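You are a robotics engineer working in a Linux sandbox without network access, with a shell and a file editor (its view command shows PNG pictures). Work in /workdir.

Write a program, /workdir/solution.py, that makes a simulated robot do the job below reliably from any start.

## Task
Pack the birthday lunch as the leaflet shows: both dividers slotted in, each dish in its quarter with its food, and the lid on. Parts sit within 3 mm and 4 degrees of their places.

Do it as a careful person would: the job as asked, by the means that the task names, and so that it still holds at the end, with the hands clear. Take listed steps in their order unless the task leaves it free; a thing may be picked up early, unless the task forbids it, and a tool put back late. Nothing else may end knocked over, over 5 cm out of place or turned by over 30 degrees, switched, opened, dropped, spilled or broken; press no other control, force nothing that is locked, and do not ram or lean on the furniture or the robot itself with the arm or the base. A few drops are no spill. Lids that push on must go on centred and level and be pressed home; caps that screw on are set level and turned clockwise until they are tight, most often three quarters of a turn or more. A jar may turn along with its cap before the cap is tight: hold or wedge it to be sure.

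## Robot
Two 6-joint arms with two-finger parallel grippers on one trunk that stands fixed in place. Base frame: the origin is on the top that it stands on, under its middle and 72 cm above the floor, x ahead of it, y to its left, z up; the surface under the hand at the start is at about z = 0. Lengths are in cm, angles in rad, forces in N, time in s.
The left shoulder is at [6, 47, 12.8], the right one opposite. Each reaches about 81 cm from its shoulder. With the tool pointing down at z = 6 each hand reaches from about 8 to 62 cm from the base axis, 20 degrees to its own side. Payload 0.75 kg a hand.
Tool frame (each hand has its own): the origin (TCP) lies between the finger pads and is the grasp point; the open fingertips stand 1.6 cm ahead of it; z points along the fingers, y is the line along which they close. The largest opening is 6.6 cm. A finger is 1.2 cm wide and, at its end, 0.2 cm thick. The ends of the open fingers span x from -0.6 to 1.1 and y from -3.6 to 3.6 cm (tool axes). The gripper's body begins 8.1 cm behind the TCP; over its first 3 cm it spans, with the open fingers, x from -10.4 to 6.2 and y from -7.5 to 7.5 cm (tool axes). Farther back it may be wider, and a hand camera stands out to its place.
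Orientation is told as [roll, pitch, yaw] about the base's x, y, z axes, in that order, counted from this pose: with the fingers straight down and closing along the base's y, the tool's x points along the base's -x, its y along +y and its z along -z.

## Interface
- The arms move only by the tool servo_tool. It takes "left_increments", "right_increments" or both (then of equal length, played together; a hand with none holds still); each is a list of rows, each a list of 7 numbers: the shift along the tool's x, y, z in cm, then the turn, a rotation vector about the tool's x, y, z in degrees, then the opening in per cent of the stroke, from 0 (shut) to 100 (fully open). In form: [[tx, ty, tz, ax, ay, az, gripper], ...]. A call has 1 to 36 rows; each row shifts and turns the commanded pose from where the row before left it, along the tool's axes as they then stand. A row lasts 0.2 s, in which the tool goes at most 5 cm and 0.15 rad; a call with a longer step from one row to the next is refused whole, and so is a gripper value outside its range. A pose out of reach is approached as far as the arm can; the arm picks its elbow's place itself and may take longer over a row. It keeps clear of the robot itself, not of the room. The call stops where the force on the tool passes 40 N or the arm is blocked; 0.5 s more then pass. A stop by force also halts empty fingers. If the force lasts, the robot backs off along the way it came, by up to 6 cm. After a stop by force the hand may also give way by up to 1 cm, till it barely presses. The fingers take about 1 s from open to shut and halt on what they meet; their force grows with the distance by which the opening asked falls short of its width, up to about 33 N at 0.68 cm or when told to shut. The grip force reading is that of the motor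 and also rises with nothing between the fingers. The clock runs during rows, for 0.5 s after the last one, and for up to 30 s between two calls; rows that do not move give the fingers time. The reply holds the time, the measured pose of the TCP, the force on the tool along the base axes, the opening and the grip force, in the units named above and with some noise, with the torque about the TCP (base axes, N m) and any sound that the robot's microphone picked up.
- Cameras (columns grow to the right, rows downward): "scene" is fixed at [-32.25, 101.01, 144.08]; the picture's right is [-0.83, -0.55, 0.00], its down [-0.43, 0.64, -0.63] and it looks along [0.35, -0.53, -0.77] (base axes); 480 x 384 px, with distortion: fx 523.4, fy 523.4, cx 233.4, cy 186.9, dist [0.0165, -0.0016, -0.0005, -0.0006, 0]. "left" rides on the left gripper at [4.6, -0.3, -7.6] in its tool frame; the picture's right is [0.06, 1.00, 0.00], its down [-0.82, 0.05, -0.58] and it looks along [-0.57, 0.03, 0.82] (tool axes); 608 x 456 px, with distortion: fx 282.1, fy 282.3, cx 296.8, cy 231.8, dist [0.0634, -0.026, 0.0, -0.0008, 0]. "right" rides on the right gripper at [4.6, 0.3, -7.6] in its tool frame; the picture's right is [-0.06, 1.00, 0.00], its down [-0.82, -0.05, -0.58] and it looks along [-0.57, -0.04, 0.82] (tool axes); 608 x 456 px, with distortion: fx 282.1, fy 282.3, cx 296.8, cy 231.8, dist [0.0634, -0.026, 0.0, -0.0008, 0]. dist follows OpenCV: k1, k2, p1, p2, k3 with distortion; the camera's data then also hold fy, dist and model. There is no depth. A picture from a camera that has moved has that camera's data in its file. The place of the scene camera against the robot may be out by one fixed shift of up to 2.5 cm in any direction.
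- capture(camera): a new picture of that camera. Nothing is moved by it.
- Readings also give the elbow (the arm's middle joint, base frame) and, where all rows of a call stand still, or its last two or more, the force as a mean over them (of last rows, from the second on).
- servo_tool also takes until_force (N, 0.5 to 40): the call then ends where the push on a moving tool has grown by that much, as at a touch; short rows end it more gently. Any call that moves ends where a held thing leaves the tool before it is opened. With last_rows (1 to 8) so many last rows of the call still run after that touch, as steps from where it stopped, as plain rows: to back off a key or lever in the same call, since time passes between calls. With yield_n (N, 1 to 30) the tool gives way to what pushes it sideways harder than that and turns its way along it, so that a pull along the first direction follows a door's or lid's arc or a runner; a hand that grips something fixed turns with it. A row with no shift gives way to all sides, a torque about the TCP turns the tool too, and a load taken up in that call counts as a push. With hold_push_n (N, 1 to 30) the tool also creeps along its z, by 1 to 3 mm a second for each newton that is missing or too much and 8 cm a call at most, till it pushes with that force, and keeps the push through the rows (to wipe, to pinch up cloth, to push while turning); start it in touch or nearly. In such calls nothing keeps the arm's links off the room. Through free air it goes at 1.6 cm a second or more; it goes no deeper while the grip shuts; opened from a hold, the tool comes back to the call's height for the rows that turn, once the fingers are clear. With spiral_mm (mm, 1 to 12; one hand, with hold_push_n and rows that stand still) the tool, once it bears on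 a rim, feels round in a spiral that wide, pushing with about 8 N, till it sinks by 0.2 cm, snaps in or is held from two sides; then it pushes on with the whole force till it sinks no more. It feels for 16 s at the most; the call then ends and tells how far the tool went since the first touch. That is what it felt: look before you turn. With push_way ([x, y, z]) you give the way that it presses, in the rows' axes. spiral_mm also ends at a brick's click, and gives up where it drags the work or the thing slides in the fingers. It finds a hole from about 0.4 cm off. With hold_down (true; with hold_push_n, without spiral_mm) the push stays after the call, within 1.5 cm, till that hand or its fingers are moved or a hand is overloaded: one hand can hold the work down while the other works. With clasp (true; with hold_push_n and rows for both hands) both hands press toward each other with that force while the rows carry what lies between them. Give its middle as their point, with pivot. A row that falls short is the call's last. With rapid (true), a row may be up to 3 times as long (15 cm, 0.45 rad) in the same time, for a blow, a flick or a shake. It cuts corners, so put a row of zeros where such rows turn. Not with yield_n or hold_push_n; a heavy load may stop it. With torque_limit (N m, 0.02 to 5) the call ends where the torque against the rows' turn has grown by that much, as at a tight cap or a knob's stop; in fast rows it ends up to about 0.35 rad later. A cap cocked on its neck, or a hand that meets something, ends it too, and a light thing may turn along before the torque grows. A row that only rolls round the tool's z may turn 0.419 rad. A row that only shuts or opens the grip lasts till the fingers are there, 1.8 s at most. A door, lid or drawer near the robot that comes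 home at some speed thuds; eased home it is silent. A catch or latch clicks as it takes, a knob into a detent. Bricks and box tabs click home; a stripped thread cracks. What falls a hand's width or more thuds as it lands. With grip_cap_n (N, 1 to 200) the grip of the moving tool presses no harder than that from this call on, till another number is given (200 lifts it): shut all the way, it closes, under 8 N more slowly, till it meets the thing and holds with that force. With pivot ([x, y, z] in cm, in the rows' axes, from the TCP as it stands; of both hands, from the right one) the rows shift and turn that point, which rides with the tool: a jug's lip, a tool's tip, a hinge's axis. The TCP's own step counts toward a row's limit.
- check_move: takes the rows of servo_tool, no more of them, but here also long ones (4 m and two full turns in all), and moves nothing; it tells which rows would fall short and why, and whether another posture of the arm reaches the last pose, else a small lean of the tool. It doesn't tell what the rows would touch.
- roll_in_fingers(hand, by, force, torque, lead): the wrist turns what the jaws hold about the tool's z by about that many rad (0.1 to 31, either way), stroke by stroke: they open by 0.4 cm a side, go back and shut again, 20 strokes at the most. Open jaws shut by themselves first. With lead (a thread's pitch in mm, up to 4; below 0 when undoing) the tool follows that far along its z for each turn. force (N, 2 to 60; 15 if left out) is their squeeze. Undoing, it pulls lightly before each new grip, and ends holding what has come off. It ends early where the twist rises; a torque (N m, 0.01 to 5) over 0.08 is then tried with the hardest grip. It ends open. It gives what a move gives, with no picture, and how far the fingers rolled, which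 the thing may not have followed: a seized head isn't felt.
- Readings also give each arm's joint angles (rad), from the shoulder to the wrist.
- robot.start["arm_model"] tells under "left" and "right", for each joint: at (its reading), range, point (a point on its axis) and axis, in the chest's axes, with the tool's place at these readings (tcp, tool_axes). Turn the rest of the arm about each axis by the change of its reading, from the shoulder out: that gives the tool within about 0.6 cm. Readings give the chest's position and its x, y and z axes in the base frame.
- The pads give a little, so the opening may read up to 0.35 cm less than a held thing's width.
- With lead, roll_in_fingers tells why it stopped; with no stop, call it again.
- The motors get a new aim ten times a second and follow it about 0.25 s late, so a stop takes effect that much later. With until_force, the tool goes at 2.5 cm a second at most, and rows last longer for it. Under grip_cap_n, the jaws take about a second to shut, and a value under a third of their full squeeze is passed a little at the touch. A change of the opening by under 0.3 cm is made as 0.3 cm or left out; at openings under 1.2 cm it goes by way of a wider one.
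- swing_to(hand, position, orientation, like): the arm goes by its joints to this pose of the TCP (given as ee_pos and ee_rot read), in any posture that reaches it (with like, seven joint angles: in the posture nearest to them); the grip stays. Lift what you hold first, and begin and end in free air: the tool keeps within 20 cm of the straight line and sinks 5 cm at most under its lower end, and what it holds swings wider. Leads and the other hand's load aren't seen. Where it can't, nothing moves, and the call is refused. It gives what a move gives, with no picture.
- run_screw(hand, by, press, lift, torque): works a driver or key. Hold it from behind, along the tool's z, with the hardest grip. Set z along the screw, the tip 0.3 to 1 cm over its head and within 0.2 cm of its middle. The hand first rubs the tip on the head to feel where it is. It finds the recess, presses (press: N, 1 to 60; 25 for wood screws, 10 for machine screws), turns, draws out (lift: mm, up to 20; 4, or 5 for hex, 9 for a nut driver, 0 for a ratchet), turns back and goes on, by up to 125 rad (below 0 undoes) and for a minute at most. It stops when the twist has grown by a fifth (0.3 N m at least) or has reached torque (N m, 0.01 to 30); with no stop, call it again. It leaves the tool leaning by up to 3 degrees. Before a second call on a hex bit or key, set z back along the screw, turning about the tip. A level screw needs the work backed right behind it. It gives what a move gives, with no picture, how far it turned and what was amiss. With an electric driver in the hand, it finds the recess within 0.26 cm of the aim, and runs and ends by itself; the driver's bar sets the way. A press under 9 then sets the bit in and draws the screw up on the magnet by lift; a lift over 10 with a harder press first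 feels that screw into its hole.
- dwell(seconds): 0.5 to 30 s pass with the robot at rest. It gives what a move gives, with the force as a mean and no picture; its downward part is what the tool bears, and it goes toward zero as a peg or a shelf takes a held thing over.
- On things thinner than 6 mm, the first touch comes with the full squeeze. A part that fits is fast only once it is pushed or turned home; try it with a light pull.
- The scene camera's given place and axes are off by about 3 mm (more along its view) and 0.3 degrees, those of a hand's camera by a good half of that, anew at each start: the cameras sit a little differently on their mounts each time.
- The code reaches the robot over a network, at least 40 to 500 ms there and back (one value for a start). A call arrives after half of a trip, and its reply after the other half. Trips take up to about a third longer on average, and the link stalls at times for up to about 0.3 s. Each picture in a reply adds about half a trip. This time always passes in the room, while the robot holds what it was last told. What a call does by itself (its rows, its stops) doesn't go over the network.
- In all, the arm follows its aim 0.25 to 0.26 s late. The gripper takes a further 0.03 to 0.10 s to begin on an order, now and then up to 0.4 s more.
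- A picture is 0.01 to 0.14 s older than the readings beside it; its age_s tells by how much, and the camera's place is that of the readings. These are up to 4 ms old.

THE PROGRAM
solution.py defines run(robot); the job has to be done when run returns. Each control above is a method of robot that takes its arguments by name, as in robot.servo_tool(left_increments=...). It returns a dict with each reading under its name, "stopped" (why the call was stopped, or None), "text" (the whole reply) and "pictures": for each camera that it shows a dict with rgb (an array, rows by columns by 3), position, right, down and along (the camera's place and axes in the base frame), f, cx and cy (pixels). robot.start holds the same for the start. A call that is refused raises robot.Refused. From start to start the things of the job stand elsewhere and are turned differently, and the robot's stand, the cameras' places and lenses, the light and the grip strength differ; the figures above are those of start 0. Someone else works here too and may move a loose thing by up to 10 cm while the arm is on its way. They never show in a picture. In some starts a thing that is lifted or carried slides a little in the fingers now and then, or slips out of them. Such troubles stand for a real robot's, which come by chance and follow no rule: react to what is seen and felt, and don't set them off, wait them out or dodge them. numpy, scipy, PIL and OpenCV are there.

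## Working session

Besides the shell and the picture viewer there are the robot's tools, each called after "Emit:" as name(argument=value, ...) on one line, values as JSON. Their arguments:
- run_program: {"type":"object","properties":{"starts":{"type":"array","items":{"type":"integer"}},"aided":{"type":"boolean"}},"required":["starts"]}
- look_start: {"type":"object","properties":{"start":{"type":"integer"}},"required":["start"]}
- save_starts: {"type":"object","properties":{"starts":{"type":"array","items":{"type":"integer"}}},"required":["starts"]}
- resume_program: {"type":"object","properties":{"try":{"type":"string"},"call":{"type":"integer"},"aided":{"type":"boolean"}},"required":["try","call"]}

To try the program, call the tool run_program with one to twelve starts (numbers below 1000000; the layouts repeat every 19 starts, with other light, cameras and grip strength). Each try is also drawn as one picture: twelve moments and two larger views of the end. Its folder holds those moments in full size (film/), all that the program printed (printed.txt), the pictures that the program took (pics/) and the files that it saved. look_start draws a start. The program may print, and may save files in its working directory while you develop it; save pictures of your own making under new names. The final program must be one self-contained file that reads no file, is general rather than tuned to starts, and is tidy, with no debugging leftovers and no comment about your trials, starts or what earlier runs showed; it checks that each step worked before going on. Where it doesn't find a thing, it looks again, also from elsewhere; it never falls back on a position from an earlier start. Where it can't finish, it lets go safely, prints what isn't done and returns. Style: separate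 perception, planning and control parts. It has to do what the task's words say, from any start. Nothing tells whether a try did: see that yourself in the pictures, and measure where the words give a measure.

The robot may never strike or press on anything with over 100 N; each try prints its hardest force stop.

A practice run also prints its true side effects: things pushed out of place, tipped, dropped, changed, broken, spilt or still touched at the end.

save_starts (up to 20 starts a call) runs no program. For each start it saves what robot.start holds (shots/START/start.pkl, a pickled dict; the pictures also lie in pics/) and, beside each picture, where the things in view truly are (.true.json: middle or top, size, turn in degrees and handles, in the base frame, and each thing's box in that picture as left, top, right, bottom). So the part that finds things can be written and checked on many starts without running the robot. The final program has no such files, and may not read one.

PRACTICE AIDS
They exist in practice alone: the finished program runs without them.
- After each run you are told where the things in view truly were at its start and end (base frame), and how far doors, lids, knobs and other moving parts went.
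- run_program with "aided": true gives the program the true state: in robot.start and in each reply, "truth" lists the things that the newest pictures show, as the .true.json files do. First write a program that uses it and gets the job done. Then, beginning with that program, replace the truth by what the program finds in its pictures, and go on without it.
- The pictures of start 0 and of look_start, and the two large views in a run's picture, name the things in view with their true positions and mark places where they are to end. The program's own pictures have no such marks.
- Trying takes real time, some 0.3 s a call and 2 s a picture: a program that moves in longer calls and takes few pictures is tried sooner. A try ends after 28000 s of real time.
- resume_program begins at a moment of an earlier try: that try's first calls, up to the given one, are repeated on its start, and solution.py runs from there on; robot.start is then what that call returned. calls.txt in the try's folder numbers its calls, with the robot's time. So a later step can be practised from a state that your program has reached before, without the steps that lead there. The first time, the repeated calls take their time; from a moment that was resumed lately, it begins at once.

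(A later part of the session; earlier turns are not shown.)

View /workdir/tmp/m.png

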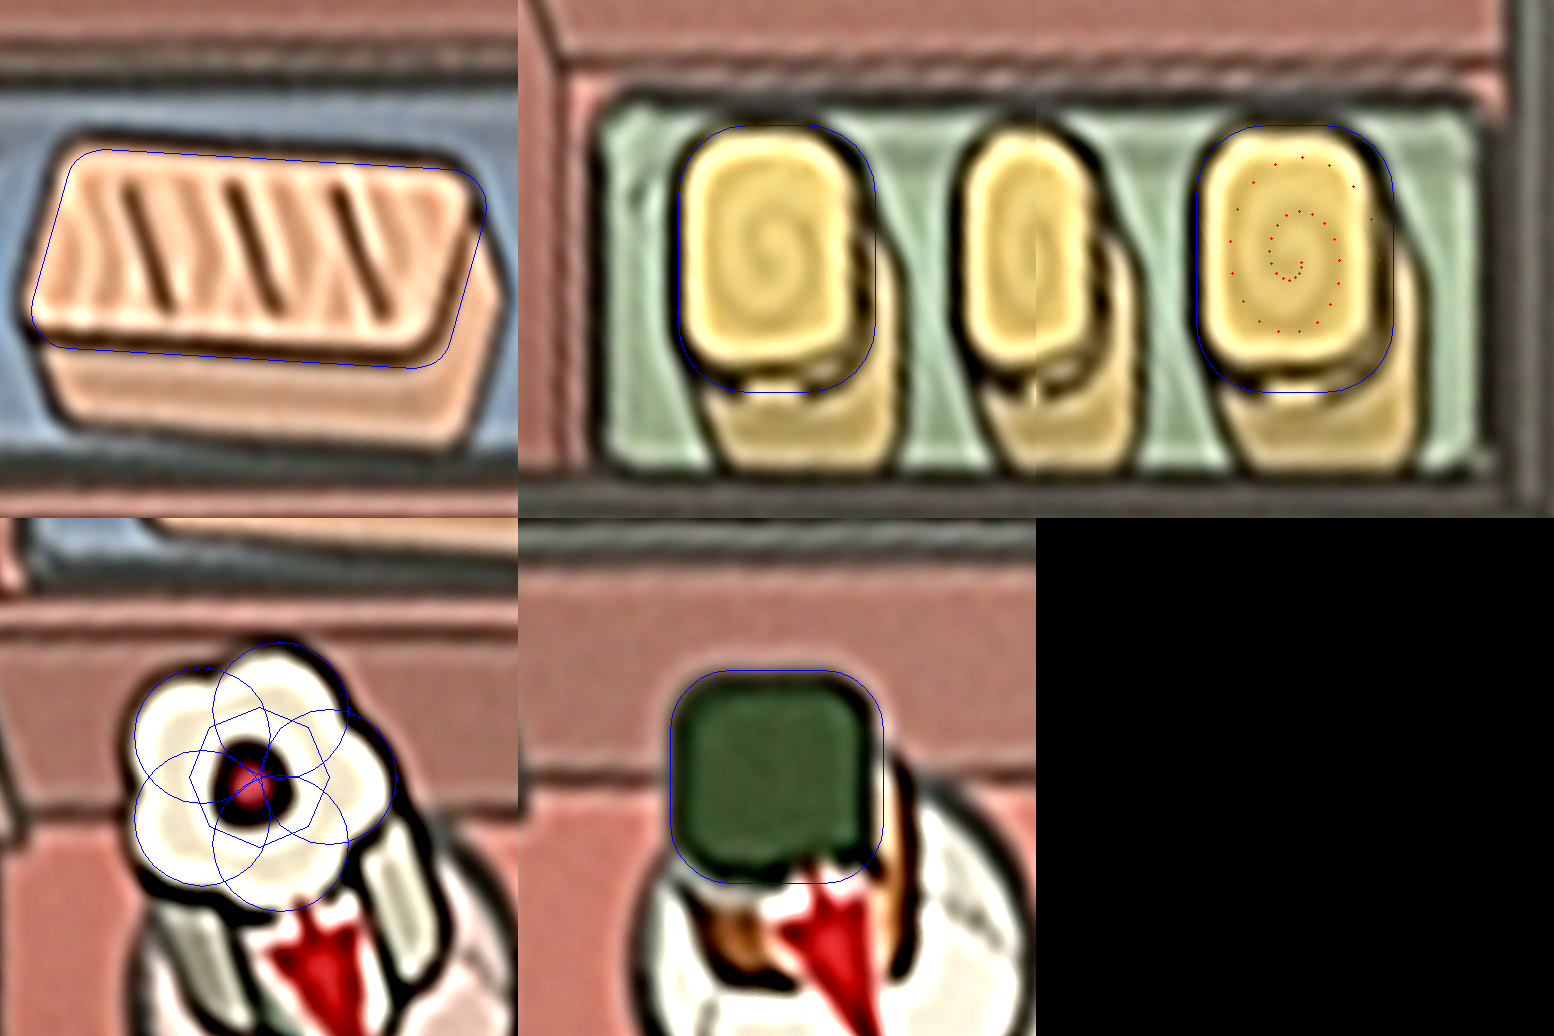

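```bash
cd /workdir && ls && cat build.sh && wc -l src/*.py && cat src/a_head.py src/b_job.py
```

```text
build.sh
crops.py
dev_common.py
devlib.py
e1.py
e2.py
e3.py
e4.py
e5.py
e6.py
errm.py
fingfit.py
fitshape.py
fric.py
full.py
kin_dev.py
leaf.py
mont.py
pics
pnp.py
rect.py
runs
shapes0.py
shots
solution.py
sr.py
src
start0
t_cal.py
t_spot.py
tmp
tri.py
#!/bin/bash
# usage: build.sh [extra files...]
cd /workdir; cat src/[a-y]_*.py "$@" > solution.py
  104 src/a_head.py
  148 src/b_job.py
  178 src/c_view.py
   98 src/d_calib.py
  121 src/e_fit.py
   80 src/f_kin.py
  181 src/g_arm.py
  910 total
"""Packs the birthday lunch as its leaflet shows.

The parts of this file, in order: geometry, the job, perception, planning, control.
Lengths are in cm and angles in rad; a pose is a 4 x 4 matrix in the base frame.
"""
import itertools
from dataclasses import dataclass, field

import cv2
import numpy as np
from scipy.ndimage import gaussian_filter1d, map_coordinates, maximum_filter1d, uniform_filter1d
from scipy.spatial.transform import Rotation

DEG = np.pi / 180
UP = np.array([0.0, 0.0, 1.0])


class Trouble(Exception):
    """A step did not go as planned."""


# =====================================================================================
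# Geometry
# =====================================================================================

def turn(vector):
    """Rotation matrix of a rotation vector."""
    return cv2.Rodrigues(np.asarray(vector, float))[0]


def turn_vector(matrix):
    return Rotation.from_matrix(matrix).as_rotvec()


def pose(position=(0, 0, 0), rotation=None):
    out = np.eye(4)
    out[:3, 3] = position
    if rotation is not None:
        out[:3, :3] = rotation
    return out


def flat_pose(x, y, z, yaw=0.0):
    return pose((x, y, z), turn(yaw * UP))


def inverse(a):
    return pose(-a[:3, :3].T @ a[:3, 3], a[:3, :3].T)


def apply(a, points):
    return np.asarray(points) @ a[:3, :3].T + a[:3, 3]


def shifted(a, shift):
    return pose(a[:3, 3] + shift, a[:3, :3])


def raised(a, height):
    return shifted(a, height * UP)


def nudged(a, step):
    """Pose a, shifted by step[:3] and turned about its own origin by step[3:]."""
    return pose(a[:3, 3] + step[:3], turn(step[3:]) @ a[:3, :3])


def step_between(a, b):
    """The step that nudges pose a into pose b."""
    return np.r_[b[:3, 3] - a[:3, 3], turn_vector(b[:3, :3] @ a[:3, :3].T)]


def yaw_of(a):
    return np.arctan2(a[1, 0], a[0, 0])


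def tilt_of(a):
    return np.arccos(np.clip(a[2, 2], -1, 1))


def wrap(angle, period=2 * np.pi):
    return (angle + period / 2) % period - period / 2


def length(vector):
    return np.linalg.norm(vector, axis=-1)


def unit(vector):
    return vector / np.maximum(length(vector), 1e-9)[..., None]


def heading(angle):
    return np.array([np.cos(angle), np.sin(angle), 0.0])


FINGERS_DOWN = np.diag([-1.0, 1.0, -1.0])


def hand_axes(yaw, pitch=0.0, roll=0.0):
    """Tool axes: fingers down, rolled, pitched about the closing line, then yawed."""
    return turn(yaw * UP) @ turn((0, pitch, 0)) @ turn((roll, 0, 0)) @ FINGERS_DOWN


# =====================================================================================
# The job: what the things look like, how they can be held, and where the leaflet puts them
# =====================================================================================

CASE_OUTER = (12.0, 9.8)
CASE_INNER = (11.42, 9.22)
CASE_HEIGHT = 5.5
CASE_FLOOR = 0.5

# Ranges of hue (degrees), saturation and brightness (against the picture's bright parts).
PAINTS = {
    "red": ((-14, 17), (0.52, 2), (0.12, 9)),
    "pink": ((-45, 13), (0.11, 0.54), (0.3, 9)),
    "salmon": ((10, 28), (0.33, 2), (0.3, 9)),
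    "orange": ((22, 38), (0.6, 2), (0.25, 9)),
    "yellow": ((36, 66), (0.48, 2), (0.3, 9)),
    "skin": ((55, 115), (0.14, 0.62), (0.12, 0.6)),
    "jade": ((97, 170), (0.1, 0.45), (0.2, 9)),
    "blue": ((190, 260), (0.14, 2), (0.15, 9)),
    "white": ((-99, 399), (-1, 0.17), (0.45, 9)),
    "black": ((-99, 399), (-1, 2), (-1, 0.33)),
}


def loft(centres, levels, steps=24):
    """A convex body. At each level (z, radius) its outline keeps that radius round the centres."""
    ring = np.array([heading(angle)[:2] for angle in np.arange(steps) * 2 * np.pi / steps])
    points = []
    for z, radius in levels:
        cloud = (np.array(centres)[:, None] + radius * ring).reshape(-1, 2)
        outline = cloud[cv2.convexHull(cloud.astype(np.float32), returnPoints=False)[:, 0]]
        points.append(np.c_[outline, np.full(len(outline), z)])
    return np.vstack(points)


def corners(x, y):
    return [(x, y), (-x, y), (-x, -y), (x, -y)]


def block(xs, half_width, zs):
    return np.array(list(itertools.product(xs, (-half_width, half_width), zs)), float)


@dataclass
class Patch:
    """A part of a thing that shows in some paints, as a union of convex pieces."""
    paints: tuple
    pieces: list
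    on_top: bool = False


@dataclass
class Solid:
    """A prism with rounded corners that the hand must not touch; with a wall, it is hollow."""
    half: tuple
    top: float
    radius: float = 0.0
    wall: float = 0.0
    place: np.ndarray = field(default_factory=pose)


@dataclass
class Grip:
    """Where the fingertips go (in the thing's frame), and the heading of their closing line."""
    point: tuple
    closing: float
    width: float
    cost: float = 0.0


@dataclass(eq=False)
class Kind:
    name: str
    patches: list
    solids: list
    grips: list
    period: float            # the turn after which its shape repeats; 0 for a round thing
    squeeze: float = 200.0   # N
    marks: tuple = ()        # points of dark lines on its top, which tell its front from its back
    restings: tuple = ()     # turns that lay it on another face

    @property
    def height(self):
        return max(solid.top for solid in self.solids)

    @property
    def middle(self):
        return np.array([0, 0, self.height / 2])


def divider(name, half, bridge):
    pieces = [block((-half, -0.32), 0.245, (0, 3.97)), block((0.32, half), 0.245, (0, 3.97)),
              block((-half, half), 0.245, bridge)]
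    return Kind(name, [Patch(("red",), pieces)], [Solid((half, 0.25), 4.0)], [], np.pi)


def oblong_dish(name, paint):
    rim = loft(corners(4.15, 2.25), [(1.92, 0.65)])
    solids = [Solid((4.8, 2.9), 2.0, 0.6, 0.3), Solid((4.8, 2.9), 0.3, 0.6)]
    return Kind(name, [Patch((paint,), [rim])], solids, [], np.pi)


def round_dish(name, paint):
    rim = loft([(0, 0)], [(2.77, 2.95)], 48)
    solids = [Solid((2.95, 2.95), 2.8, 2.95, 0.3), Solid((2.6, 2.6), 0.6, 2.6)]
    return Kind(name, [Patch((paint,), [rim])], solids, [], 0.0)


def salmon():
    centres = [(2.71, 0.74), (-2.22, 1.02), (-2.71, -0.74), (2.22, -1.02)]
    body = loft(centres, [(0, 0.2), (0.1, 0.44), (0.34, 0.54), (1.81, 0.54), (1.94, 0.48), (2, 0.35)])
    solid = Solid((3.2, 1.42), 2.0, 0.5, place=flat_pose(0, 0, 0, -3.2 * DEG))
    return Kind("salmon", [Patch(("salmon",), [body])], [solid], [], np.pi, 4.0)


def omelette():
    body = loft(corners(0.41, 0.91), [(0, 0.76), (0.28, 1.0), (2.26, 1.0), (2.4, 0.93)])
    return Kind("omelette", [Patch(("yellow",), [body])], [Solid((1.41, 1.91), 2.4, 0.9)], [], np.pi, 4.0)


def pumpkin():
    centres = corners(0.675, 0.675)
    skin = np.vstack([loft(centres, [(2.2, 0.84), (2.72, 0.77)]), loft([(0, 0)], [(2.9, 0.6)], 8)])
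    body = np.vstack([loft(centres, [(0, 0.46), (0.5, 0.84)]), skin])
    patches = [Patch(("orange", "skin"), [body]), Patch(("skin",), [skin])]
    return Kind("pumpkin", patches, [Solid((1.51, 1.51), 2.9, 0.8)], [], np.pi / 2, 4.0)


def rice():
    lobes = [[1.0 * heading(k * 72 * DEG)[:2]] for k in range(5)]
    top = [loft(lobe, [(2.85, 0.97)]) for lobe in lobes] + [loft([(0, 0)], [(2.85, 1.0)], 8)]
    body = [loft(lobe, [(0, 0.8), (0.25, 1.0), (2.75, 1.0), (2.9, 0.9)]) for lobe in lobes]
    plum = loft([(0, 0)], [(2.9, 0.55), (3.08, 0.45), (3.2, 0.2)], 12)
    patches = [Patch(("white",), top, True), Patch(("red",), [plum], True),
               Patch((), body + [loft([(0, 0)], [(0, 1.0), (2.9, 1.0)], 8)])]
    return Kind("rice", patches, [Solid((1.97, 1.97), 3.0, 1.97)], [], 72 * DEG, 4.0)


def lid():
    plate = block((-11.96, 11.96), 9.77, (0.75, 1.2))
    handle = loft(corners(3.58, 0.59), [(1.3, 0.2), (2.8, 0.2), (3.0, 0.03)], 12)
    solids = [Solid(CASE_OUTER, 1.2), Solid((3.8, 0.8), 3.0)]
    return Kind("lid", [Patch(("black",), [plate]), Patch(("red",), [handle])], solids, [], np.pi)


CASE = Kind("case", [Patch(("red",), [block((-CASE_INNER[0], CASE_INNER[0]), CASE_INNER[1], (CASE_HEIGHT,))])],
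            [Solid(CASE_OUTER, CASE_HEIGHT, 0, 0.58), Solid(CASE_OUTER, CASE_FLOOR)], [], np.pi)
```

```bash
cd /workdir && cat src/c_view.py src/d_calib.py
```

```text
# =====================================================================================
# Perception
# =====================================================================================

# One finger in the tool frame, with the jaws shut: its two convex pieces, and three
# straight edges by which the camera's mount is measured.
FINGERTIP = 1.6
FINGER_PIECES = (
    np.array([[.85, 0, 1.65], [-.2, 0, 1.6], [.85, .32, 1.65], [2.1, .5, -4.1], [2.05, 2.6, -4.1],
              [-2.7, .7, -5.5], [-2.7, 2.8, -5.5]]),
    np.array([[2.1, .5, -4.1], [2.1, 2.75, -4.1], [2.7, .55, -4.7], [2.7, 2.75, -4.7], [2.9, .6, -5.4],
              [2.9, 2.8, -5.4], [2.1, .7, -6.2], [2.1, 2.8, -6.2], [-2.7, .7, -5.5], [-2.7, 2.8, -5.5]]))
FINGER_EDGES = (((-.359, .066, 1.0), (-1.771, .449, -3.0), 30),
                ((.946, .548, 1.0), (1.658, 1.905, -2.4), 30),
                ((.2, .004, 1.601), (.7, .02, 1.64), 6))


def on_finger(points, side, width):
    return (np.asarray(points) + (0, width / 2, 0)) * (1, side, 1)


class View:
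    """A hand camera's picture, with the tool's pose and the opening when it was taken."""

    def __init__(self, picture, tool, mount, width):
        self.rgb = np.asarray(picture["rgb"], np.float32)
        self.focal = np.array([picture["f"], picture.get("fy", picture["f"])])
        self.centre = np.array([picture["cx"], picture["cy"]])
        self.dist = np.asarray(picture.get("dist", np.zeros(5)), float)
        self.tool, self.mount, self.width = tool, mount, width
        self.hidden, self.painted = self.finger_mask(), {}

    @property
    def camera(self):
        return self.tool @ self.mount

    @property
    def eye(self):
        return self.camera[:3, 3]

    def lens(self, points):
        """Pixels of points that are given in the camera's frame."""
        xy = points[..., :2] / np.maximum(points[..., 2:], 0.05)
        x, y = xy[..., 0], xy[..., 1]
        k1, k2, p1, p2, k3 = self.dist
        r2 = np.minimum(x * x + y * y, 2.2)
        gain = 1 + r2 * (k1 + r2 * (k2 + r2 * k3))
        bent = np.stack([x * gain + 2 * p1 * x * y + p2 * (r2 + 2 * x * x),
                         y * gain + p1 * (r2 + 2 * y * y) + 2 * p2 * x * y], -1)
        return bent * self.focal + self.centre

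    def project(self, points):
        return self.lens(apply(inverse(self.camera), points))

    def on_level(self, pixels, z):
        """Where the rays through the pixels meet the level z."""
        matrix = np.array([[self.focal[0], 0, self.centre[0]], [0, self.focal[1], self.centre[1]], [0, 0, 1]])
        xy = cv2.undistortPoints(np.asarray(pixels, float).reshape(-1, 1, 2), matrix, self.dist)[:, 0]
        rays = np.c_[xy, np.ones(len(xy))] @ self.camera[:3, :3].T
        return self.eye + rays * ((z - self.eye[2]) / np.minimum(rays[:, 2], -0.02))[:, None]

    def hull_mask(self, points):
        """The pixels that the convex hull of some points covers."""
        mask = np.zeros(self.rgb.shape[:2], np.uint8)
        pixels = np.clip(self.project(points), -2e4, 2e4)
        cv2.fillConvexPoly(mask, cv2.convexHull(np.round(pixels).astype(np.int32)), 1)
        return mask

    def finger_mask(self):
        mask = np.zeros(self.rgb.shape[:2], np.uint8)
        for side, piece in itertools.product((1, -1), FINGER_PIECES):
            mask |= self.hull_mask(apply(self.tool, on_finger(piece, side, self.width)))
        return cv2.dilate(mask, np.ones((5, 5), np.uint8))

    def sample(self, image, pixels):
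        if image.ndim == 3:
            return np.stack([self.sample(image[..., k], pixels) for k in range(3)], -1)
        return map_coordinates(image, [pixels[..., 1], pixels[..., 0]], order=1, mode="nearest")

    def paint(self, names):
        """For each pixel, how far (0 to 1) it shows one of these paints."""
        if names not in self.painted:
            hsv = cv2.cvtColor(cv2.GaussianBlur(self.rgb, (0, 0), 0.6) / 255, cv2.COLOR_RGB2HSV)
            hsv[..., 0] = (hsv[..., 0] + 70) % 360 - 70
            hsv[..., 2] /= np.percentile(hsv[..., 2][self.hidden == 0], 85)
            out = np.zeros(self.hidden.shape, np.float32)
            for name in names:
                low, high = np.array(PAINTS[name], np.float32).T
                margin = np.minimum(hsv - low, high - hsv) / np.float32([7, 0.1, 0.16])
                out += np.clip(margin + 0.5, 0, 1).prod(2)
            self.painted[names] = np.minimum(out, 1)
        return self.painted[names]

    def sees(self, pixels, hidden=None):
        hidden = self.hidden if hidden is None else hidden
        return map_coordinates(hidden, [pixels[..., 1], pixels[..., 0]], order=0, cval=1) == 0


STEP_PX = 0.5


def search_lines(pixels, normals, reach):
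    """Offsets along the normals, and the pixels that lie at them."""
    offsets = np.arange(-reach - 3, reach + 3.01, STEP_PX)
    return offsets, pixels[:, None] + offsets[None, :, None] * normals[:, None]


def slope(profiles):
    return gaussian_filter1d(profiles, 1.6, order=1, axis=1, mode="nearest") / STEP_PX


def best_peaks(offsets, strength, merit, seen):
    """On each line, the place and the merit of the best peak of strength."""
    peak = np.zeros(strength.shape, bool)
    peak[:, 4:-4] = ((strength[:, 1:-1] >= strength[:, :-2]) & (strength[:, 1:-1] > strength[:, 2:]))[:, 3:-3]
    merit = np.where(peak & (maximum_filter1d((~seen).astype(np.uint8), 7, axis=1) == 0), merit, 0)
    rows, k = np.arange(len(merit)), np.clip(merit.argmax(1), 1, len(offsets) - 2)
    a, b, c = strength[rows, k - 1], strength[rows, k], strength[rows, k + 1]
    fine = np.clip(0.5 * (a - c) / np.minimum(a - 2 * b + c, -1e-9), -1, 1)
    return offsets[k] + STEP_PX * fine, merit[rows, k]


def image_normals(view, points, tangents, outward):
    """Pixels of edge points, and the picture's unit normals there that point outward."""
    pixels = view.project(points)
    along = view.project(points + 0.01 * tangents) - pixels
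    normals = unit(np.c_[along[:, 1], -along[:, 0]])
    side = ((view.project(points + 0.01 * outward) - pixels) * normals).sum(1)
    return pixels, normals * np.where(side < 0, -1, 1)[:, None]


def edge_jacobian(view, points, normals, origin):
    """Shift of edge points along their normals (px) for a step of the body about origin."""
    pixels = view.project(points)
    by_shift = np.stack([((view.project(points + 1e-3 * axis) - pixels) * normals).sum(1) / 1e-3
                         for axis in np.eye(3)], 1)
    return np.hstack([by_shift, np.cross(points - origin, by_shift)])


def robust(residuals, scale):
    return 1 / (1 + (residuals / scale) ** 2) ** 2


def measure_mount(views):
    """The camera's true pose in the tool frame, from the fingers' edges in some pictures."""
    given, step = views[0].mount, np.zeros(6)
    prior = np.diag([1 / 0.25 ** 2] * 3 + [1 / 0.002 ** 2] * 3)
    ends = [(np.linspace(a, b, n), np.tile(np.subtract(b, a), (n, 1))) for a, b, n in FINGER_EDGES]
    points, tangents = (np.vstack(part) for part in zip(*ends))
    for reach in (24, 14, 8, 4, 3, 3):
        found = []
        for view, side in itertools.product(views, (1, -1)):
            view.mount = inverse(nudged(pose(), step)) @ given
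            world = apply(view.tool, on_finger(points, side, view.width))
            outward = world - apply(view.tool, on_finger([.3, .3, -1], side, view.width))
            along = (tangents * (1, side, 1)) @ view.tool[:3, :3].T
            pixels, normals = image_normals(view, world, along, outward)
            offsets, lines = search_lines(pixels, normals, reach)
            profiles = view.sample(view.rgb.mean(2), lines)
            rise = slope(profiles)
            dark_so_far = np.roll(np.maximum.accumulate(profiles, axis=1), 5, axis=1) < 100
            inside = view.sees(lines, np.zeros_like(view.hidden))
            offset, merit = best_peaks(offsets, rise, rise * dark_so_far, inside)
            jacobian = edge_jacobian(view, world, normals, view.tool[:3, 3])
            jacobian = jacobian @ np.kron(np.eye(2), view.tool[:3, :3])
            found.append(np.c_[jacobian, offset][merit > 8])
        found = np.vstack(found)
        jacobian, offset, change = found[:, :6], found[:, 6], np.zeros(6)
        for scale in np.geomspace(reach, max(reach / 6, 0.7), 8):
            weights = robust(offset - jacobian @ change, scale)
            weighted = jacobian.T * weights
            change = np.linalg.solve(weighted @ jacobian + prior, weighted @ offset - prior @ step)
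        step += change
    if weights.sum() < 40:
        raise Trouble("the fingers are not plain in the hand's pictures")
    return inverse(nudged(pose(), step)) @ given


class Calibration:
    """A Kalman filter for the errors of both arms' readings, together with the case's pose.

    An arm's errors are: joint offsets, joint sag under its weight, a shift of its base, a
    step at its tool, and a remainder that holds only near its present posture.
    """

    SPREAD = np.r_[[0.02] * 3, [0.045] * 3, [0.002, 0.005, 0.005, 0.005], [0.1] * 3,
                   [0.12] * 3, [0.003] * 3, [0.04] * 3, [0.0022] * 3]
    SIZE = len(SPREAD)
    CASE = slice(2 * SIZE, 2 * SIZE + 3)

    def __init__(self, kinematics):
        self.kinematics = kinematics
        self.part = {hand: slice(i * self.SIZE, (i + 1) * self.SIZE) for i, hand in enumerate(kinematics)}
        self.state = np.zeros(2 * self.SIZE + 3)
        self.spread = np.diag(np.r_[self.SPREAD, self.SPREAD, 1, 1, 1] ** 2)

    @property
    def case(self):
        x, y, yaw = self.state[self.CASE]
        return flat_pose(x, y, 0, yaw)

    def tool(self, hand, q):
        """The true pose of a tool whose joints read q."""
        arm, errors = self.kinematics[hand], self.state[self.part[hand]]
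        sag = np.r_[0, errors[6:10], 0] * arm.weight_torques(q)
        tool = shifted(arm.forward(q + errors[:6] + sag), errors[10:13])
        return nudged(tool @ nudged(pose(), errors[13:19]), errors[19:25])

    def sensitivity(self, hand, q):
        """The tool's step for a change of the state."""
        arm = self.kinematics[hand]
        joints = arm.jacobian(q + self.state[self.part[hand]][:6])
        own_axes = np.kron(np.eye(2), self.tool(hand, q)[:3, :3])
        out = np.zeros((6, len(self.state)))
        out[:, self.part[hand]] = np.hstack(
            [joints, (joints * arm.weight_torques(q))[:, 1:5], np.eye(6)[:, :3], own_axes, np.eye(6)])
        return out

    def arm_moved(self, hand, joint_travel):
        local = np.arange(len(self.state))[self.part[hand]][-6:]
        keep = np.ones(len(self.state))
        keep[local] = 0.97 * np.exp(-joint_travel / 0.8)
        self.state *= keep
        self.spread *= np.outer(keep, keep)
        self.spread[local, local] += (1 - keep[local] ** 2) * self.SPREAD[-6:] ** 2

    def loosen_case(self, shift, spin, guess=None):
        """Allows for the case having moved."""
        self.spread[self.CASE, self.CASE] += np.diag([shift, shift, spin]) ** 2
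        if guess is not None:
            self.state[self.CASE] = guess[0, 3], guess[1, 3], yaw_of(guess)

    def fit_rim(self, hand, q, view, reaches):
        """Updates the filter from the case's rim. Returns the share of the rim in view that
        was found, the number of points that were, and how surprising they were."""
        start, prior = self.state.copy(), np.linalg.inv(self.spread)
        for reach in reaches:
            view.tool = self.tool(hand, q)
            points, normals, offset, found, seen = rim_edges(view, self.case, reach)
            points, normals, offset = points[found], normals[found], offset[found]
            jacobian = -edge_jacobian(view, points, normals, view.tool[:3, 3]) @ self.sensitivity(hand, q)
            jacobian[:, self.CASE] = edge_jacobian(view, points, normals, self.case[:3, 3])[:, [0, 1, 5]]
            change, noise = np.zeros(len(start)), max(1.2, reach / 4)
            for scale in np.geomspace(reach, max(reach / 5, 0.9), 8):
                weighted = jacobian.T * robust(offset - jacobian @ change, scale) / noise ** 2
                information = weighted @ jacobian + prior
                change = np.linalg.solve(information, weighted @ offset - prior @ (self.state - start))
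            self.state += change
        self.spread = np.linalg.inv(information)
        view.tool = self.tool(hand, q)
        good = np.sum(np.abs(offset - jacobian @ change) < 0.9)
        return good / max(seen.sum(), 1), good, (self.state - start) @ prior @ (self.state - start)


def rim_edges(view, case, reach):
    """Searches for the inner edge of the case's rim, where red meets black."""
    points, outward = [], []
    for axis, side in itertools.product((0, 1), (1, -1)):
        count = int(5 * CASE_INNER[1 - axis])
        edge = np.tile([0, 0, CASE_HEIGHT], (count, 1))
        edge[:, axis] = side * CASE_INNER[axis]
        edge[:, 1 - axis] = np.linspace(-1, 1, count) * (CASE_INNER[1 - axis] - 0.4)
        points.append(edge)
        outward.append(np.tile(side * np.eye(3)[axis], (count, 1)))
    points, outward = apply(case, np.vstack(points)), np.vstack(outward) @ case[:3, :3].T
    pixels, normals = image_normals(view, points, np.cross(UP, outward), outward)
    offsets, lines = search_lines(pixels, normals, reach)
    red, green = view.sample(view.rgb[..., 0], lines), view.sample(view.rgb[..., 1], lines)
    fall = -slope(red - green)
    purity = (red - green) / (red + 25)
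    merit = (np.roll(purity, 5, axis=1) - np.roll(purity, -5, axis=1)) * (np.roll(purity, -5, axis=1) < 0.3)
    offset, merit = best_peaks(offsets, fall, merit * np.sqrt(np.maximum(fall, 0)), view.sees(lines))
    seen = view.sees(pixels + 4 * normals) & view.sees(pixels - 4 * normals)
    return points, normals, offset, merit > 0.35, seen
```

```bash
cd /workdir && cat src/e_fit.py src/f_kin.py src/g_arm.py
```

```text
def silhouette(view, place, pieces, spacing=3.0):
    """Points on the outline of some convex pieces, spacing px apart, with their pixels and normals."""
    def flat(points):
        return (points[:, :2] - view.eye[:2]) / np.maximum(view.eye[2] - points[:, 2:], 0.1)

    loops, found = [], []
    for piece in pieces:
        points = apply(place, piece)
        order = cv2.convexHull(flat(points).astype(np.float32), returnPoints=False)[:, 0]
        loops.append(points[np.r_[order, order[0]]])
    for loop in loops:
        marks = np.r_[0, np.cumsum(length(np.diff(flat(loop), axis=0)))]
        count = int(np.clip(marks[-1] * view.focal[0] / spacing, 8, 500))
        along = np.interp((np.arange(count) + 0.5) / count * marks[-1], marks, np.arange(len(marks)))
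        index = np.minimum(along.astype(int), len(loop) - 2)
        tangents = np.diff(loop, axis=0)[index]
        points = loop[index] + (along - index)[:, None] * tangents
        free = np.ones(count, bool)
        for other in (flat(other) for other in loops if other is not loop):
            inward = unit(np.diff(other, axis=0))[:, ::-1] * (-1, 1)
            free &= (flat(points) @ inward.T - (other[:-1] * inward).sum(1)).min(1) < 1e-3
        found.append(np.hstack([points, unit(tangents), points - loop[:-1].mean(0)])[free])
    points, tangents, outward = np.hsplit(np.vstack(found), 3)
    return points, *image_normals(view, points, tangents, outward)


def patch_edges(view, place, patch, reach, blocked):
    """Searches for a patch's outline. For each of its points in view: the point, its normal, how
    far off the edge was found, how far that is trusted, and the paint just inside and outside."""
    points, pixels, normals = silhouette(view, place, patch.pieces)
    seen = view.sees(pixels + 3 * normals) & view.sees(pixels - 3 * normals)
    if patch.on_top:
        seen &= unit(view.eye - points) @ place[:3, 2] > 0.3
    if blocked and seen.any():
        seen[seen] = ~blocked(points[seen], view.eye)
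    points, pixels, normals = points[seen], pixels[seen], normals[seen]
    offsets, lines = search_lines(pixels, normals, reach)
    strength = length(slope(view.sample(view.rgb, lines)))
    paint = view.sample(view.paint(patch.paints), lines)
    inside, outside = (uniform_filter1d(paint, 5, axis=1, mode="nearest")[:, np.clip(
        np.arange(len(offsets)) + shift, 0, len(offsets) - 1)] for shift in (-5, 5))
    contrast = np.maximum(inside - outside, 0) + (0.12 if reach < 4 else 0)
    merit = contrast * np.sqrt(strength) * (strength > 2.5) / (1 + (offsets / (reach + 1)) ** 2)
    offset, merit = best_peaks(offsets, strength, merit, view.sees(lines))
    middle = len(offsets) // 2
    return points, normals, offset, np.clip(merit - 0.15, 0, 1), inside[:, middle], outside[:, middle]


@dataclass
class Sighting:
    place: np.ndarray
    score: float      # 0 to 1: how well edges and paints bear the place out
    extent: int       # how many points of the outline were in view


def fit(kind, views, guess, spread, reaches=(8, 5, 3, 2, 2), blocked=None, axes=np.eye(3)):
    """The pose near a guess that fits the pictures best. The spread tells how far the guess may be
    off: three shifts and three turns, along the given axes."""
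    frame = np.kron(np.eye(2), axes)
    prior = frame @ np.diag(np.asarray(spread, float) ** -2) @ frame.T
    centred, step, sighting = guess @ pose(kind.middle), np.zeros(6), Sighting(guess, 0.0, 0)
    for reach in reaches:
        middle = nudged(centred, step)
        found = [(view, patch, *patch_edges(view, middle @ pose(-kind.middle), patch, reach, blocked))
                 for view, patch in itertools.product(views, kind.patches) if patch.paints or reach < 4]
        jacobian = np.vstack([edge_jacobian(f[0], f[2], f[3], middle[:3, 3]) for f in found])
        offset, trust, inside, outside = (np.concatenate([f[k] for f in found]) for k in (4, 5, 6, 7))
        if np.count_nonzero(trust) < 12:
            return Sighting(guess, 0.0, len(offset))
        change = np.zeros(6)
        for scale in np.geomspace(reach + 1, max(reach / 3, 1.2), 5):
            weighted = jacobian.T * trust * robust(offset - jacobian @ change, scale) / max(1.5, reach / 2) ** 2
            change = np.linalg.solve(weighted @ jacobian + prior, weighted @ offset - prior @ step)
        step += change
        painted = np.concatenate([np.full(len(f[2]), bool(f[1].paints)) for f in found])
        edges = np.mean((trust > 0) * robust(offset - jacobian @ change, 2.0))
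        paints = np.mean((inside - 0.5 * outside)[painted]) if painted.any() else 0.0
        sighting = Sighting(nudged(centred, step) @ pose(-kind.middle), edges * np.sqrt(max(paints, 0)), len(offset))
    return sighting


CELL = 0.35


def spot(kind, view, level, count=3, ignore=None):
    """Likely upright poses of a kind of thing on the given level, by its paints: (score, pose)."""
    xs = np.arange(2.0, 58.0, CELL)
    ys = view.eye[1] + np.arange(-42.0, 42.0, CELL)
    grid = np.stack([*np.meshgrid(xs, ys), np.zeros((len(ys), len(xs)))], -1)
    yaws = np.arange(0, kind.period - 1e-6, 9 * DEG if kind.solids[0].half[0] > 6 else 18 * DEG) if kind.period else [0]
    patches = [patch for patch in kind.patches if patch.paints]
    scores = np.zeros((len(yaws), len(ys), len(xs)), np.float32)
    for patch in patches:
        heights = np.vstack(patch.pieces)[:, 2]
        points = grid + (level + 0.75 * heights.max() + 0.25 * heights.min()) * UP
        pixels = view.project(points)
        seen = view.sees(pixels) & ~(ignore(points) if ignore else np.False_)
        evidence = ((view.sample(view.paint(patch.paints), pixels) - 0.35) * seen).astype(np.float32)
        for k, yaw in enumerate(yaws):
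            scores[k] += cv2.filter2D(evidence, -1, stencil(patch, yaw), borderType=cv2.BORDER_CONSTANT) / len(patches)
    best, found = scores.max(0), []
    for _ in range(count):
        row, column = np.unravel_index(best.argmax(), best.shape)
        place = flat_pose(xs[column], ys[row], level, yaws[scores[:, row, column].argmax()])
        found.append((float(best[row, column]), place))
        best[length(grid[..., :2] - place[:2, 3]) < 2.4] = -1
    return found


def stencil(patch, yaw):
    """Weights that add up the evidence on a patch's plan, less that on a band round it."""
    half = int(length(np.vstack(patch.pieces)[:, :2]).max() / CELL) + 5
    plan = np.zeros((2 * half + 1, 2 * half + 1), np.uint8)
    for piece in patch.pieces:
        cells = apply(flat_pose(0, 0, 0, yaw), piece)[:, :2] / CELL + half
        cv2.fillConvexPoly(plan, cv2.convexHull(np.round(16 * cells).astype(np.int32)), 1, shift=4)
    distance = cv2.distanceTransform(1 - plan, cv2.DIST_L2, 3)
    band = (distance > 1) & (distance < 4.5)
    return (plan / plan.sum() - band / band.sum()).astype(np.float32)


class Kinematics:
    """The six joints of one arm, as the robot describes them."""

    def __init__(self, model, chest):
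        self.used = [i for i, axis in enumerate(model["axis"]) if any(axis)]
        self.at = np.array(model["at"])[self.used]
        self.limits = np.array(model["range"])[self.used]
        self.axes = unit(np.array(model["axis"])[self.used])
        self.points = np.array(model["point"])[self.used] + chest
        axes = Rotation.from_matrix(np.array(model["tool_axes"]).T).as_matrix()
        self.tool = pose(np.array(model["tcp"]) + chest, axes)
        self.shoulder = self.points[1]
        self.wrist_back = length(self.tool[:3, 3] - self.points[4])
        self.span = length(self.points[2] - self.points[1]) + length(self.points[4] - self.points[2])

    def chain(self, q):
        """The tool's pose, and the joints' axes and points."""
        link, axes, points = np.eye(4), np.zeros((6, 3)), np.zeros((6, 3))
        for j in range(6):
            axes[j], points[j] = link[:3, :3] @ self.axes[j], apply(link, self.points[j])
            spin = turn(self.axes[j] * (q[j] - self.at[j]))
            link = link @ pose(self.points[j] - spin @ self.points[j], spin)
        return link @ self.tool, axes, points

    def forward(self, q):
        return self.chain(q)[0]

    def jacobian(self, q):
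        tool, axes, points = self.chain(q)
        return np.vstack([np.cross(axes, tool[:3, 3] - points).T, axes.T])

    def weight_torques(self, q):
        """Rough torques (N m) of the arm's own weight about its joints."""
        tool, axes, points = self.chain(q)
        masses = np.array([0, 0.8, 0.32, 0.41, 0, 0.8])
        middles = (points + np.vstack([points[1:], tool[:3, 3]])) / 2
        levers = [masses[j:] @ (middles[j:] - points[j]) for j in range(6)]
        return (np.cross(levers, -0.0981 * UP) * axes).sum(1)

    def solve(self, target, q, forward=None):
        """Joint angles near q that bring the tool to the target."""
        forward, q = forward or self.forward, np.array(q, float)
        for _ in range(30):
            error = step_between(forward(q), target)
            if length(error[:3]) < 2e-3 and length(error[3:]) < 5e-5:
                return q
            change = np.linalg.lstsq(self.jacobian(q), error, rcond=1e-5)[0]
            q += change * min(1, 0.4 / np.abs(change).max())
        raise Trouble("a pose is out of reach")

    def posture(self, target, forward=None):
        """The joint angles for a pose, with the elbow up and the wrist unflipped."""
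        q = np.r_[self.at[0], 0.3, 1.4, 0, 1.4, 0]
        now, wanted = self.points[4] - self.shoulder, self.wrist(target) - self.shoulder
        q[0] += self.axes[0, 2] * wrap(np.arctan2(wanted[1], wanted[0]) - np.arctan2(now[1], now[0]))
        tool, axes, _ = self.chain(q)
        q[5] = np.arctan2(np.cross(tool[:3, 1], target[:3, 1]) @ axes[5], tool[:3, 1] @ target[:3, 1])
        q = self.solve(target, q, forward)
        q[5] = wrap(q[5])
        return q

    def room(self, q):
        """How far the joint that is nearest to a limit is from it."""
        return min(np.min(q - self.limits[:, 0]), np.min(self.limits[:, 1] - q))

    def refine(self, q, tool):
        """Read joint angles, made finer by the tool's read pose."""
        weights = np.array([100, 100, 100, 2000, 2000, 2000])
        jacobian = self.jacobian(q) * weights[:, None]
        error = step_between(self.forward(q), tool) * weights
        return q + np.linalg.solve(jacobian.T @ jacobian + 100 ** 2 * np.eye(6), jacobian.T @ error)

    def wrist(self, target):
        return target[..., :3, 3] - self.wrist_back * target[..., :3, 2]

    def stretch(self, target):
        """How far the wrist is from the shoulder at this pose."""
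        return length(self.wrist(target) - self.shoulder)


# =====================================================================================
# Control
# =====================================================================================

FULL_OPENING = 6.6


def read_pose(reading, hand):
    axes = Rotation.from_euler("xyz", reading[f"{hand}_ee_rot"]).as_matrix() @ FINGERS_DOWN
    return pose(reading[f"{hand}_ee_pos"], axes)


def picture_pose(picture):
    axes = np.c_[picture["right"], picture["down"], picture["along"]]
    return pose(picture["position"], Rotation.from_matrix(axes).as_matrix())


class Arm:
    """Moves one hand to true poses, making up for the joints' friction, and takes its pictures."""

    # By how much a joint's aim has to lead it, going down and going up, at a usual load.
    LEADS = np.array([[-1.5, -20, -6, -4, -4.5, -2], [1.5, 7, 5, 4, 4.5, 2]]) * 1e-3
    # Steps smaller than these are not worth trying: the joints stick and slip by more.
    SMALLEST = np.array([0.4, 0.6, 0.8, 5, 5, 3]) * 1e-3

    def __init__(self, robot, hand, calibration):
        self.robot, self.hand, self.calibration = robot, hand, calibration
        self.kinematics = calibration.kinematics[hand]
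        self.q = self.kinematics.at
        self.take(robot.start)
        self.aim, self.lead = self.kinematics.forward(self.q), np.zeros(6)
        self.leads = self.LEADS.copy()
        self.opening = 100.0
        self.given_mount = self.mount = None
        self.last_view_q = self.q

    # ---- readings

    def take(self, reading):
        self.reading = reading
        angles = np.array(reading[f"{self.hand}_joint angles"])[self.kinematics.used]
        self.q = self.kinematics.refine(angles, read_pose(reading, self.hand))

    @property
    def tool(self):
        return self.true_pose(self.q)

    def true_pose(self, q):
        return self.calibration.tool(self.hand, q)

    @property
    def width(self):
        return self.reading[f"{self.hand}_grip_width"]

    @property
    def force(self):
        return np.array(self.reading[f"{self.hand}_ft_force"])

    def look(self):
        picture = self.robot.capture(camera=self.hand)["pictures"][self.hand]
        if self.given_mount is None:
            self.given_mount = self.mount = inverse(read_pose(self.reading, self.hand)) @ picture_pose(picture)
        self.q = self.kinematics.refine(self.q, picture_pose(picture) @ inverse(self.given_mount))
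        self.calibration.arm_moved(self.hand, np.abs(self.q - self.last_view_q).max())
        self.last_view_q = self.q
        return View(picture, self.tool, self.mount, self.width)

    # ---- moves

    def load(self, q):
        """How the friction at q compares with that at a usual load."""
        usual = np.array([0, 6.5, 3.0, 0, 0, 0])
        return np.where(usual > 0, (1 + np.abs(self.kinematics.weight_torques(q))) / (1 + usual), 1)

    def lead_for(self, q, way):
        """The lead of each joint that is to go one way (+1 or -1); those at 0 keep theirs."""
        return np.where(way == 0, self.lead, np.where(way > 0, self.leads[1], self.leads[0]) * self.load(q))

    def send(self, aims, **options):
        """Plays commanded poses. Returns why the robot stopped, or None."""
        rows, starts = [], []
        for aim in aims:
            step = inverse(self.aim) @ aim
            shift, spin = step[:3, 3], turn_vector(step[:3, :3])
            count = int(max(length(shift) / 4.9, length(spin) / 0.145)) + 1
            for k in range(count):
                starts.append(self.aim @ pose(shift * k / count, turn(spin * k / count)))
                rows.append([*(turn(-spin * k / count) @ shift / count), *(spin / count / DEG), self.opening])
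            self.aim = aim
        for first in range(0, len(rows), 36):
            chunk = [[float(value) for value in row] for row in rows[first:first + 36]]
            self.take(self.robot.servo_tool(**{f"{self.hand}_increments": chunk}, **options))
            stopped = self.reading["stopped"]
            if stopped:
                self.aim = self.aim_after_stop(stopped, starts[first:], chunk)
                self.lead = self.kinematics.refine(self.q, self.aim) - self.q
                return stopped
        return None

    def aim_after_stop(self, reason, starts, rows):
        measured = read_pose(self.reading, self.hand)
        if "row's line" not in reason:
            return measured
        index = int(reason.split("row ")[1].split()[0].rstrip(":")) - 1
        shift, spin = np.array(rows[index][:3]), np.array(rows[index][3:6]) * DEG
        share = apply(inverse(starts[index]), measured[:3, 3]) @ shift / max(shift @ shift, 1e-9)
        return starts[index] @ pose(shift * share, turn(spin * np.clip(share, 0, 1)))

    def synchronise(self):
        """Makes the commanded pose known exactly. The hand has to be in free air."""
        angles = Rotation.from_matrix(self.aim[:3, :3] @ FINGERS_DOWN).as_euler("xyz")
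        self.take(self.robot.swing_to(hand=self.hand, position=self.aim[:3, 3].tolist(),
                                      orientation=angles.tolist()))

    def follow(self, joints, rest=0, **options):
        """Goes through joint angles, one row each."""
        aims, anchor, way = [], self.q.copy(), np.zeros(6)
        for q in joints:
            moving = np.abs(q - anchor) > np.maximum(self.SMALLEST, 2e-3)
            way[moving], anchor[moving] = np.sign(q - anchor)[moving], q[moving]
            self.lead = self.lead_for(q, way)
            aims.append(self.kinematics.forward(q + self.lead))
        before = self.q
        stopped = self.send(aims + aims[-1:] * rest, **options)
        if not stopped and np.abs(joints[-1] - self.q).max() > 0.15:
            self.aim, self.lead = read_pose(self.reading, self.hand), np.zeros(6)
            self.synchronise()
            raise Trouble("the arm did not follow its path")
        if not stopped:
            self.learn(joints[-1], way * (np.abs(joints[-1] - before) > 0.01), 0.4)
        return stopped

    def learn(self, wanted, way, gain):
        short = np.clip(wanted - self.q, -0.012, 0.012) / self.load(self.q)
        for row, sign in enumerate((-1, 1)):
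            self.leads[row] += np.where(way == sign, gain * short, 0)
        self.leads = np.clip(self.leads, self.LEADS - 0.02, self.LEADS + 0.02)

    def line(self, target, speed):
        """Joint angles along a straight line to the target, speed cm a row. The wrist rolls
        the way that its limits allow."""
        twist = np.eye(6)[5] * (self.kinematics.posture(target, self.true_pose)[5] - self.q[5])
        start, joints = self.tool, [self.q]
        step = step_between(start, self.true_pose(self.kinematics.posture(target, self.true_pose) - twist))
        count = int(max(length(step[:3]) / speed, (length(step[3:]) + abs(twist[5])) / 0.135)) + 1
        shares = np.arange(1, count + 1) / count
        for share in shares:
            joints.append(self.kinematics.solve(nudged(start, step * share), joints[-1], self.true_pose))
        joints = np.array(joints[1:]) + shares[:, None] * twist
        if self.kinematics.room(joints) < 0.02:
            raise Trouble("a move would take a joint past its limit")
        return joints

    def move(self, target, speed=3.0, rest=0, **options):
        return self.follow(self.line(target, speed), rest, **options)

    def settle(self, target, tolerance=0.06, angle=0.6 * DEG, tries=10):
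        """Corrects the pose in small steps till it is within the tolerance. Returns what is left."""
        for _ in range(tries):
            error = step_between(self.tool, target)
            if length(error[:2]) < tolerance and abs(error[2]) < 1.6 * tolerance and length(error[3:]) < angle:
                break
            jacobian = self.kinematics.jacobian(self.q)
            change = np.linalg.lstsq(jacobian, error, rcond=1e-4)[0]
            change[3:] *= np.abs(change[3:]) > np.minimum(self.SMALLEST[3:], angle / 2)
            change[:3] = np.linalg.lstsq(jacobian[:3, :3], error[:3] - jacobian[:3, 3:] @ change[3:], rcond=1e-3)[0]
            change[:3] *= np.abs(change[:3]) > self.SMALLEST[:3]
            wanted, way = self.q + change, np.sign(change)
            resting = self.kinematics.refine(self.q + self.lead, self.aim) - self.q
            self.lead = np.where(way == 0, resting, self.lead_for(wanted, way))
            if self.send([self.kinematics.forward(wanted + self.lead)]):
                break
            self.learn(wanted, way, 0.6)
        return step_between(self.tool, target)

    def grip(self, width, force=None, rows=2):
        """Sets the opening; with a force, that caps the squeeze from now on."""
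        self.opening = float(np.clip(100 * width / FULL_OPENING, 0, 100))
        self.send([self.aim] * rows, **({"grip_cap_n": force} if force else {}))
```

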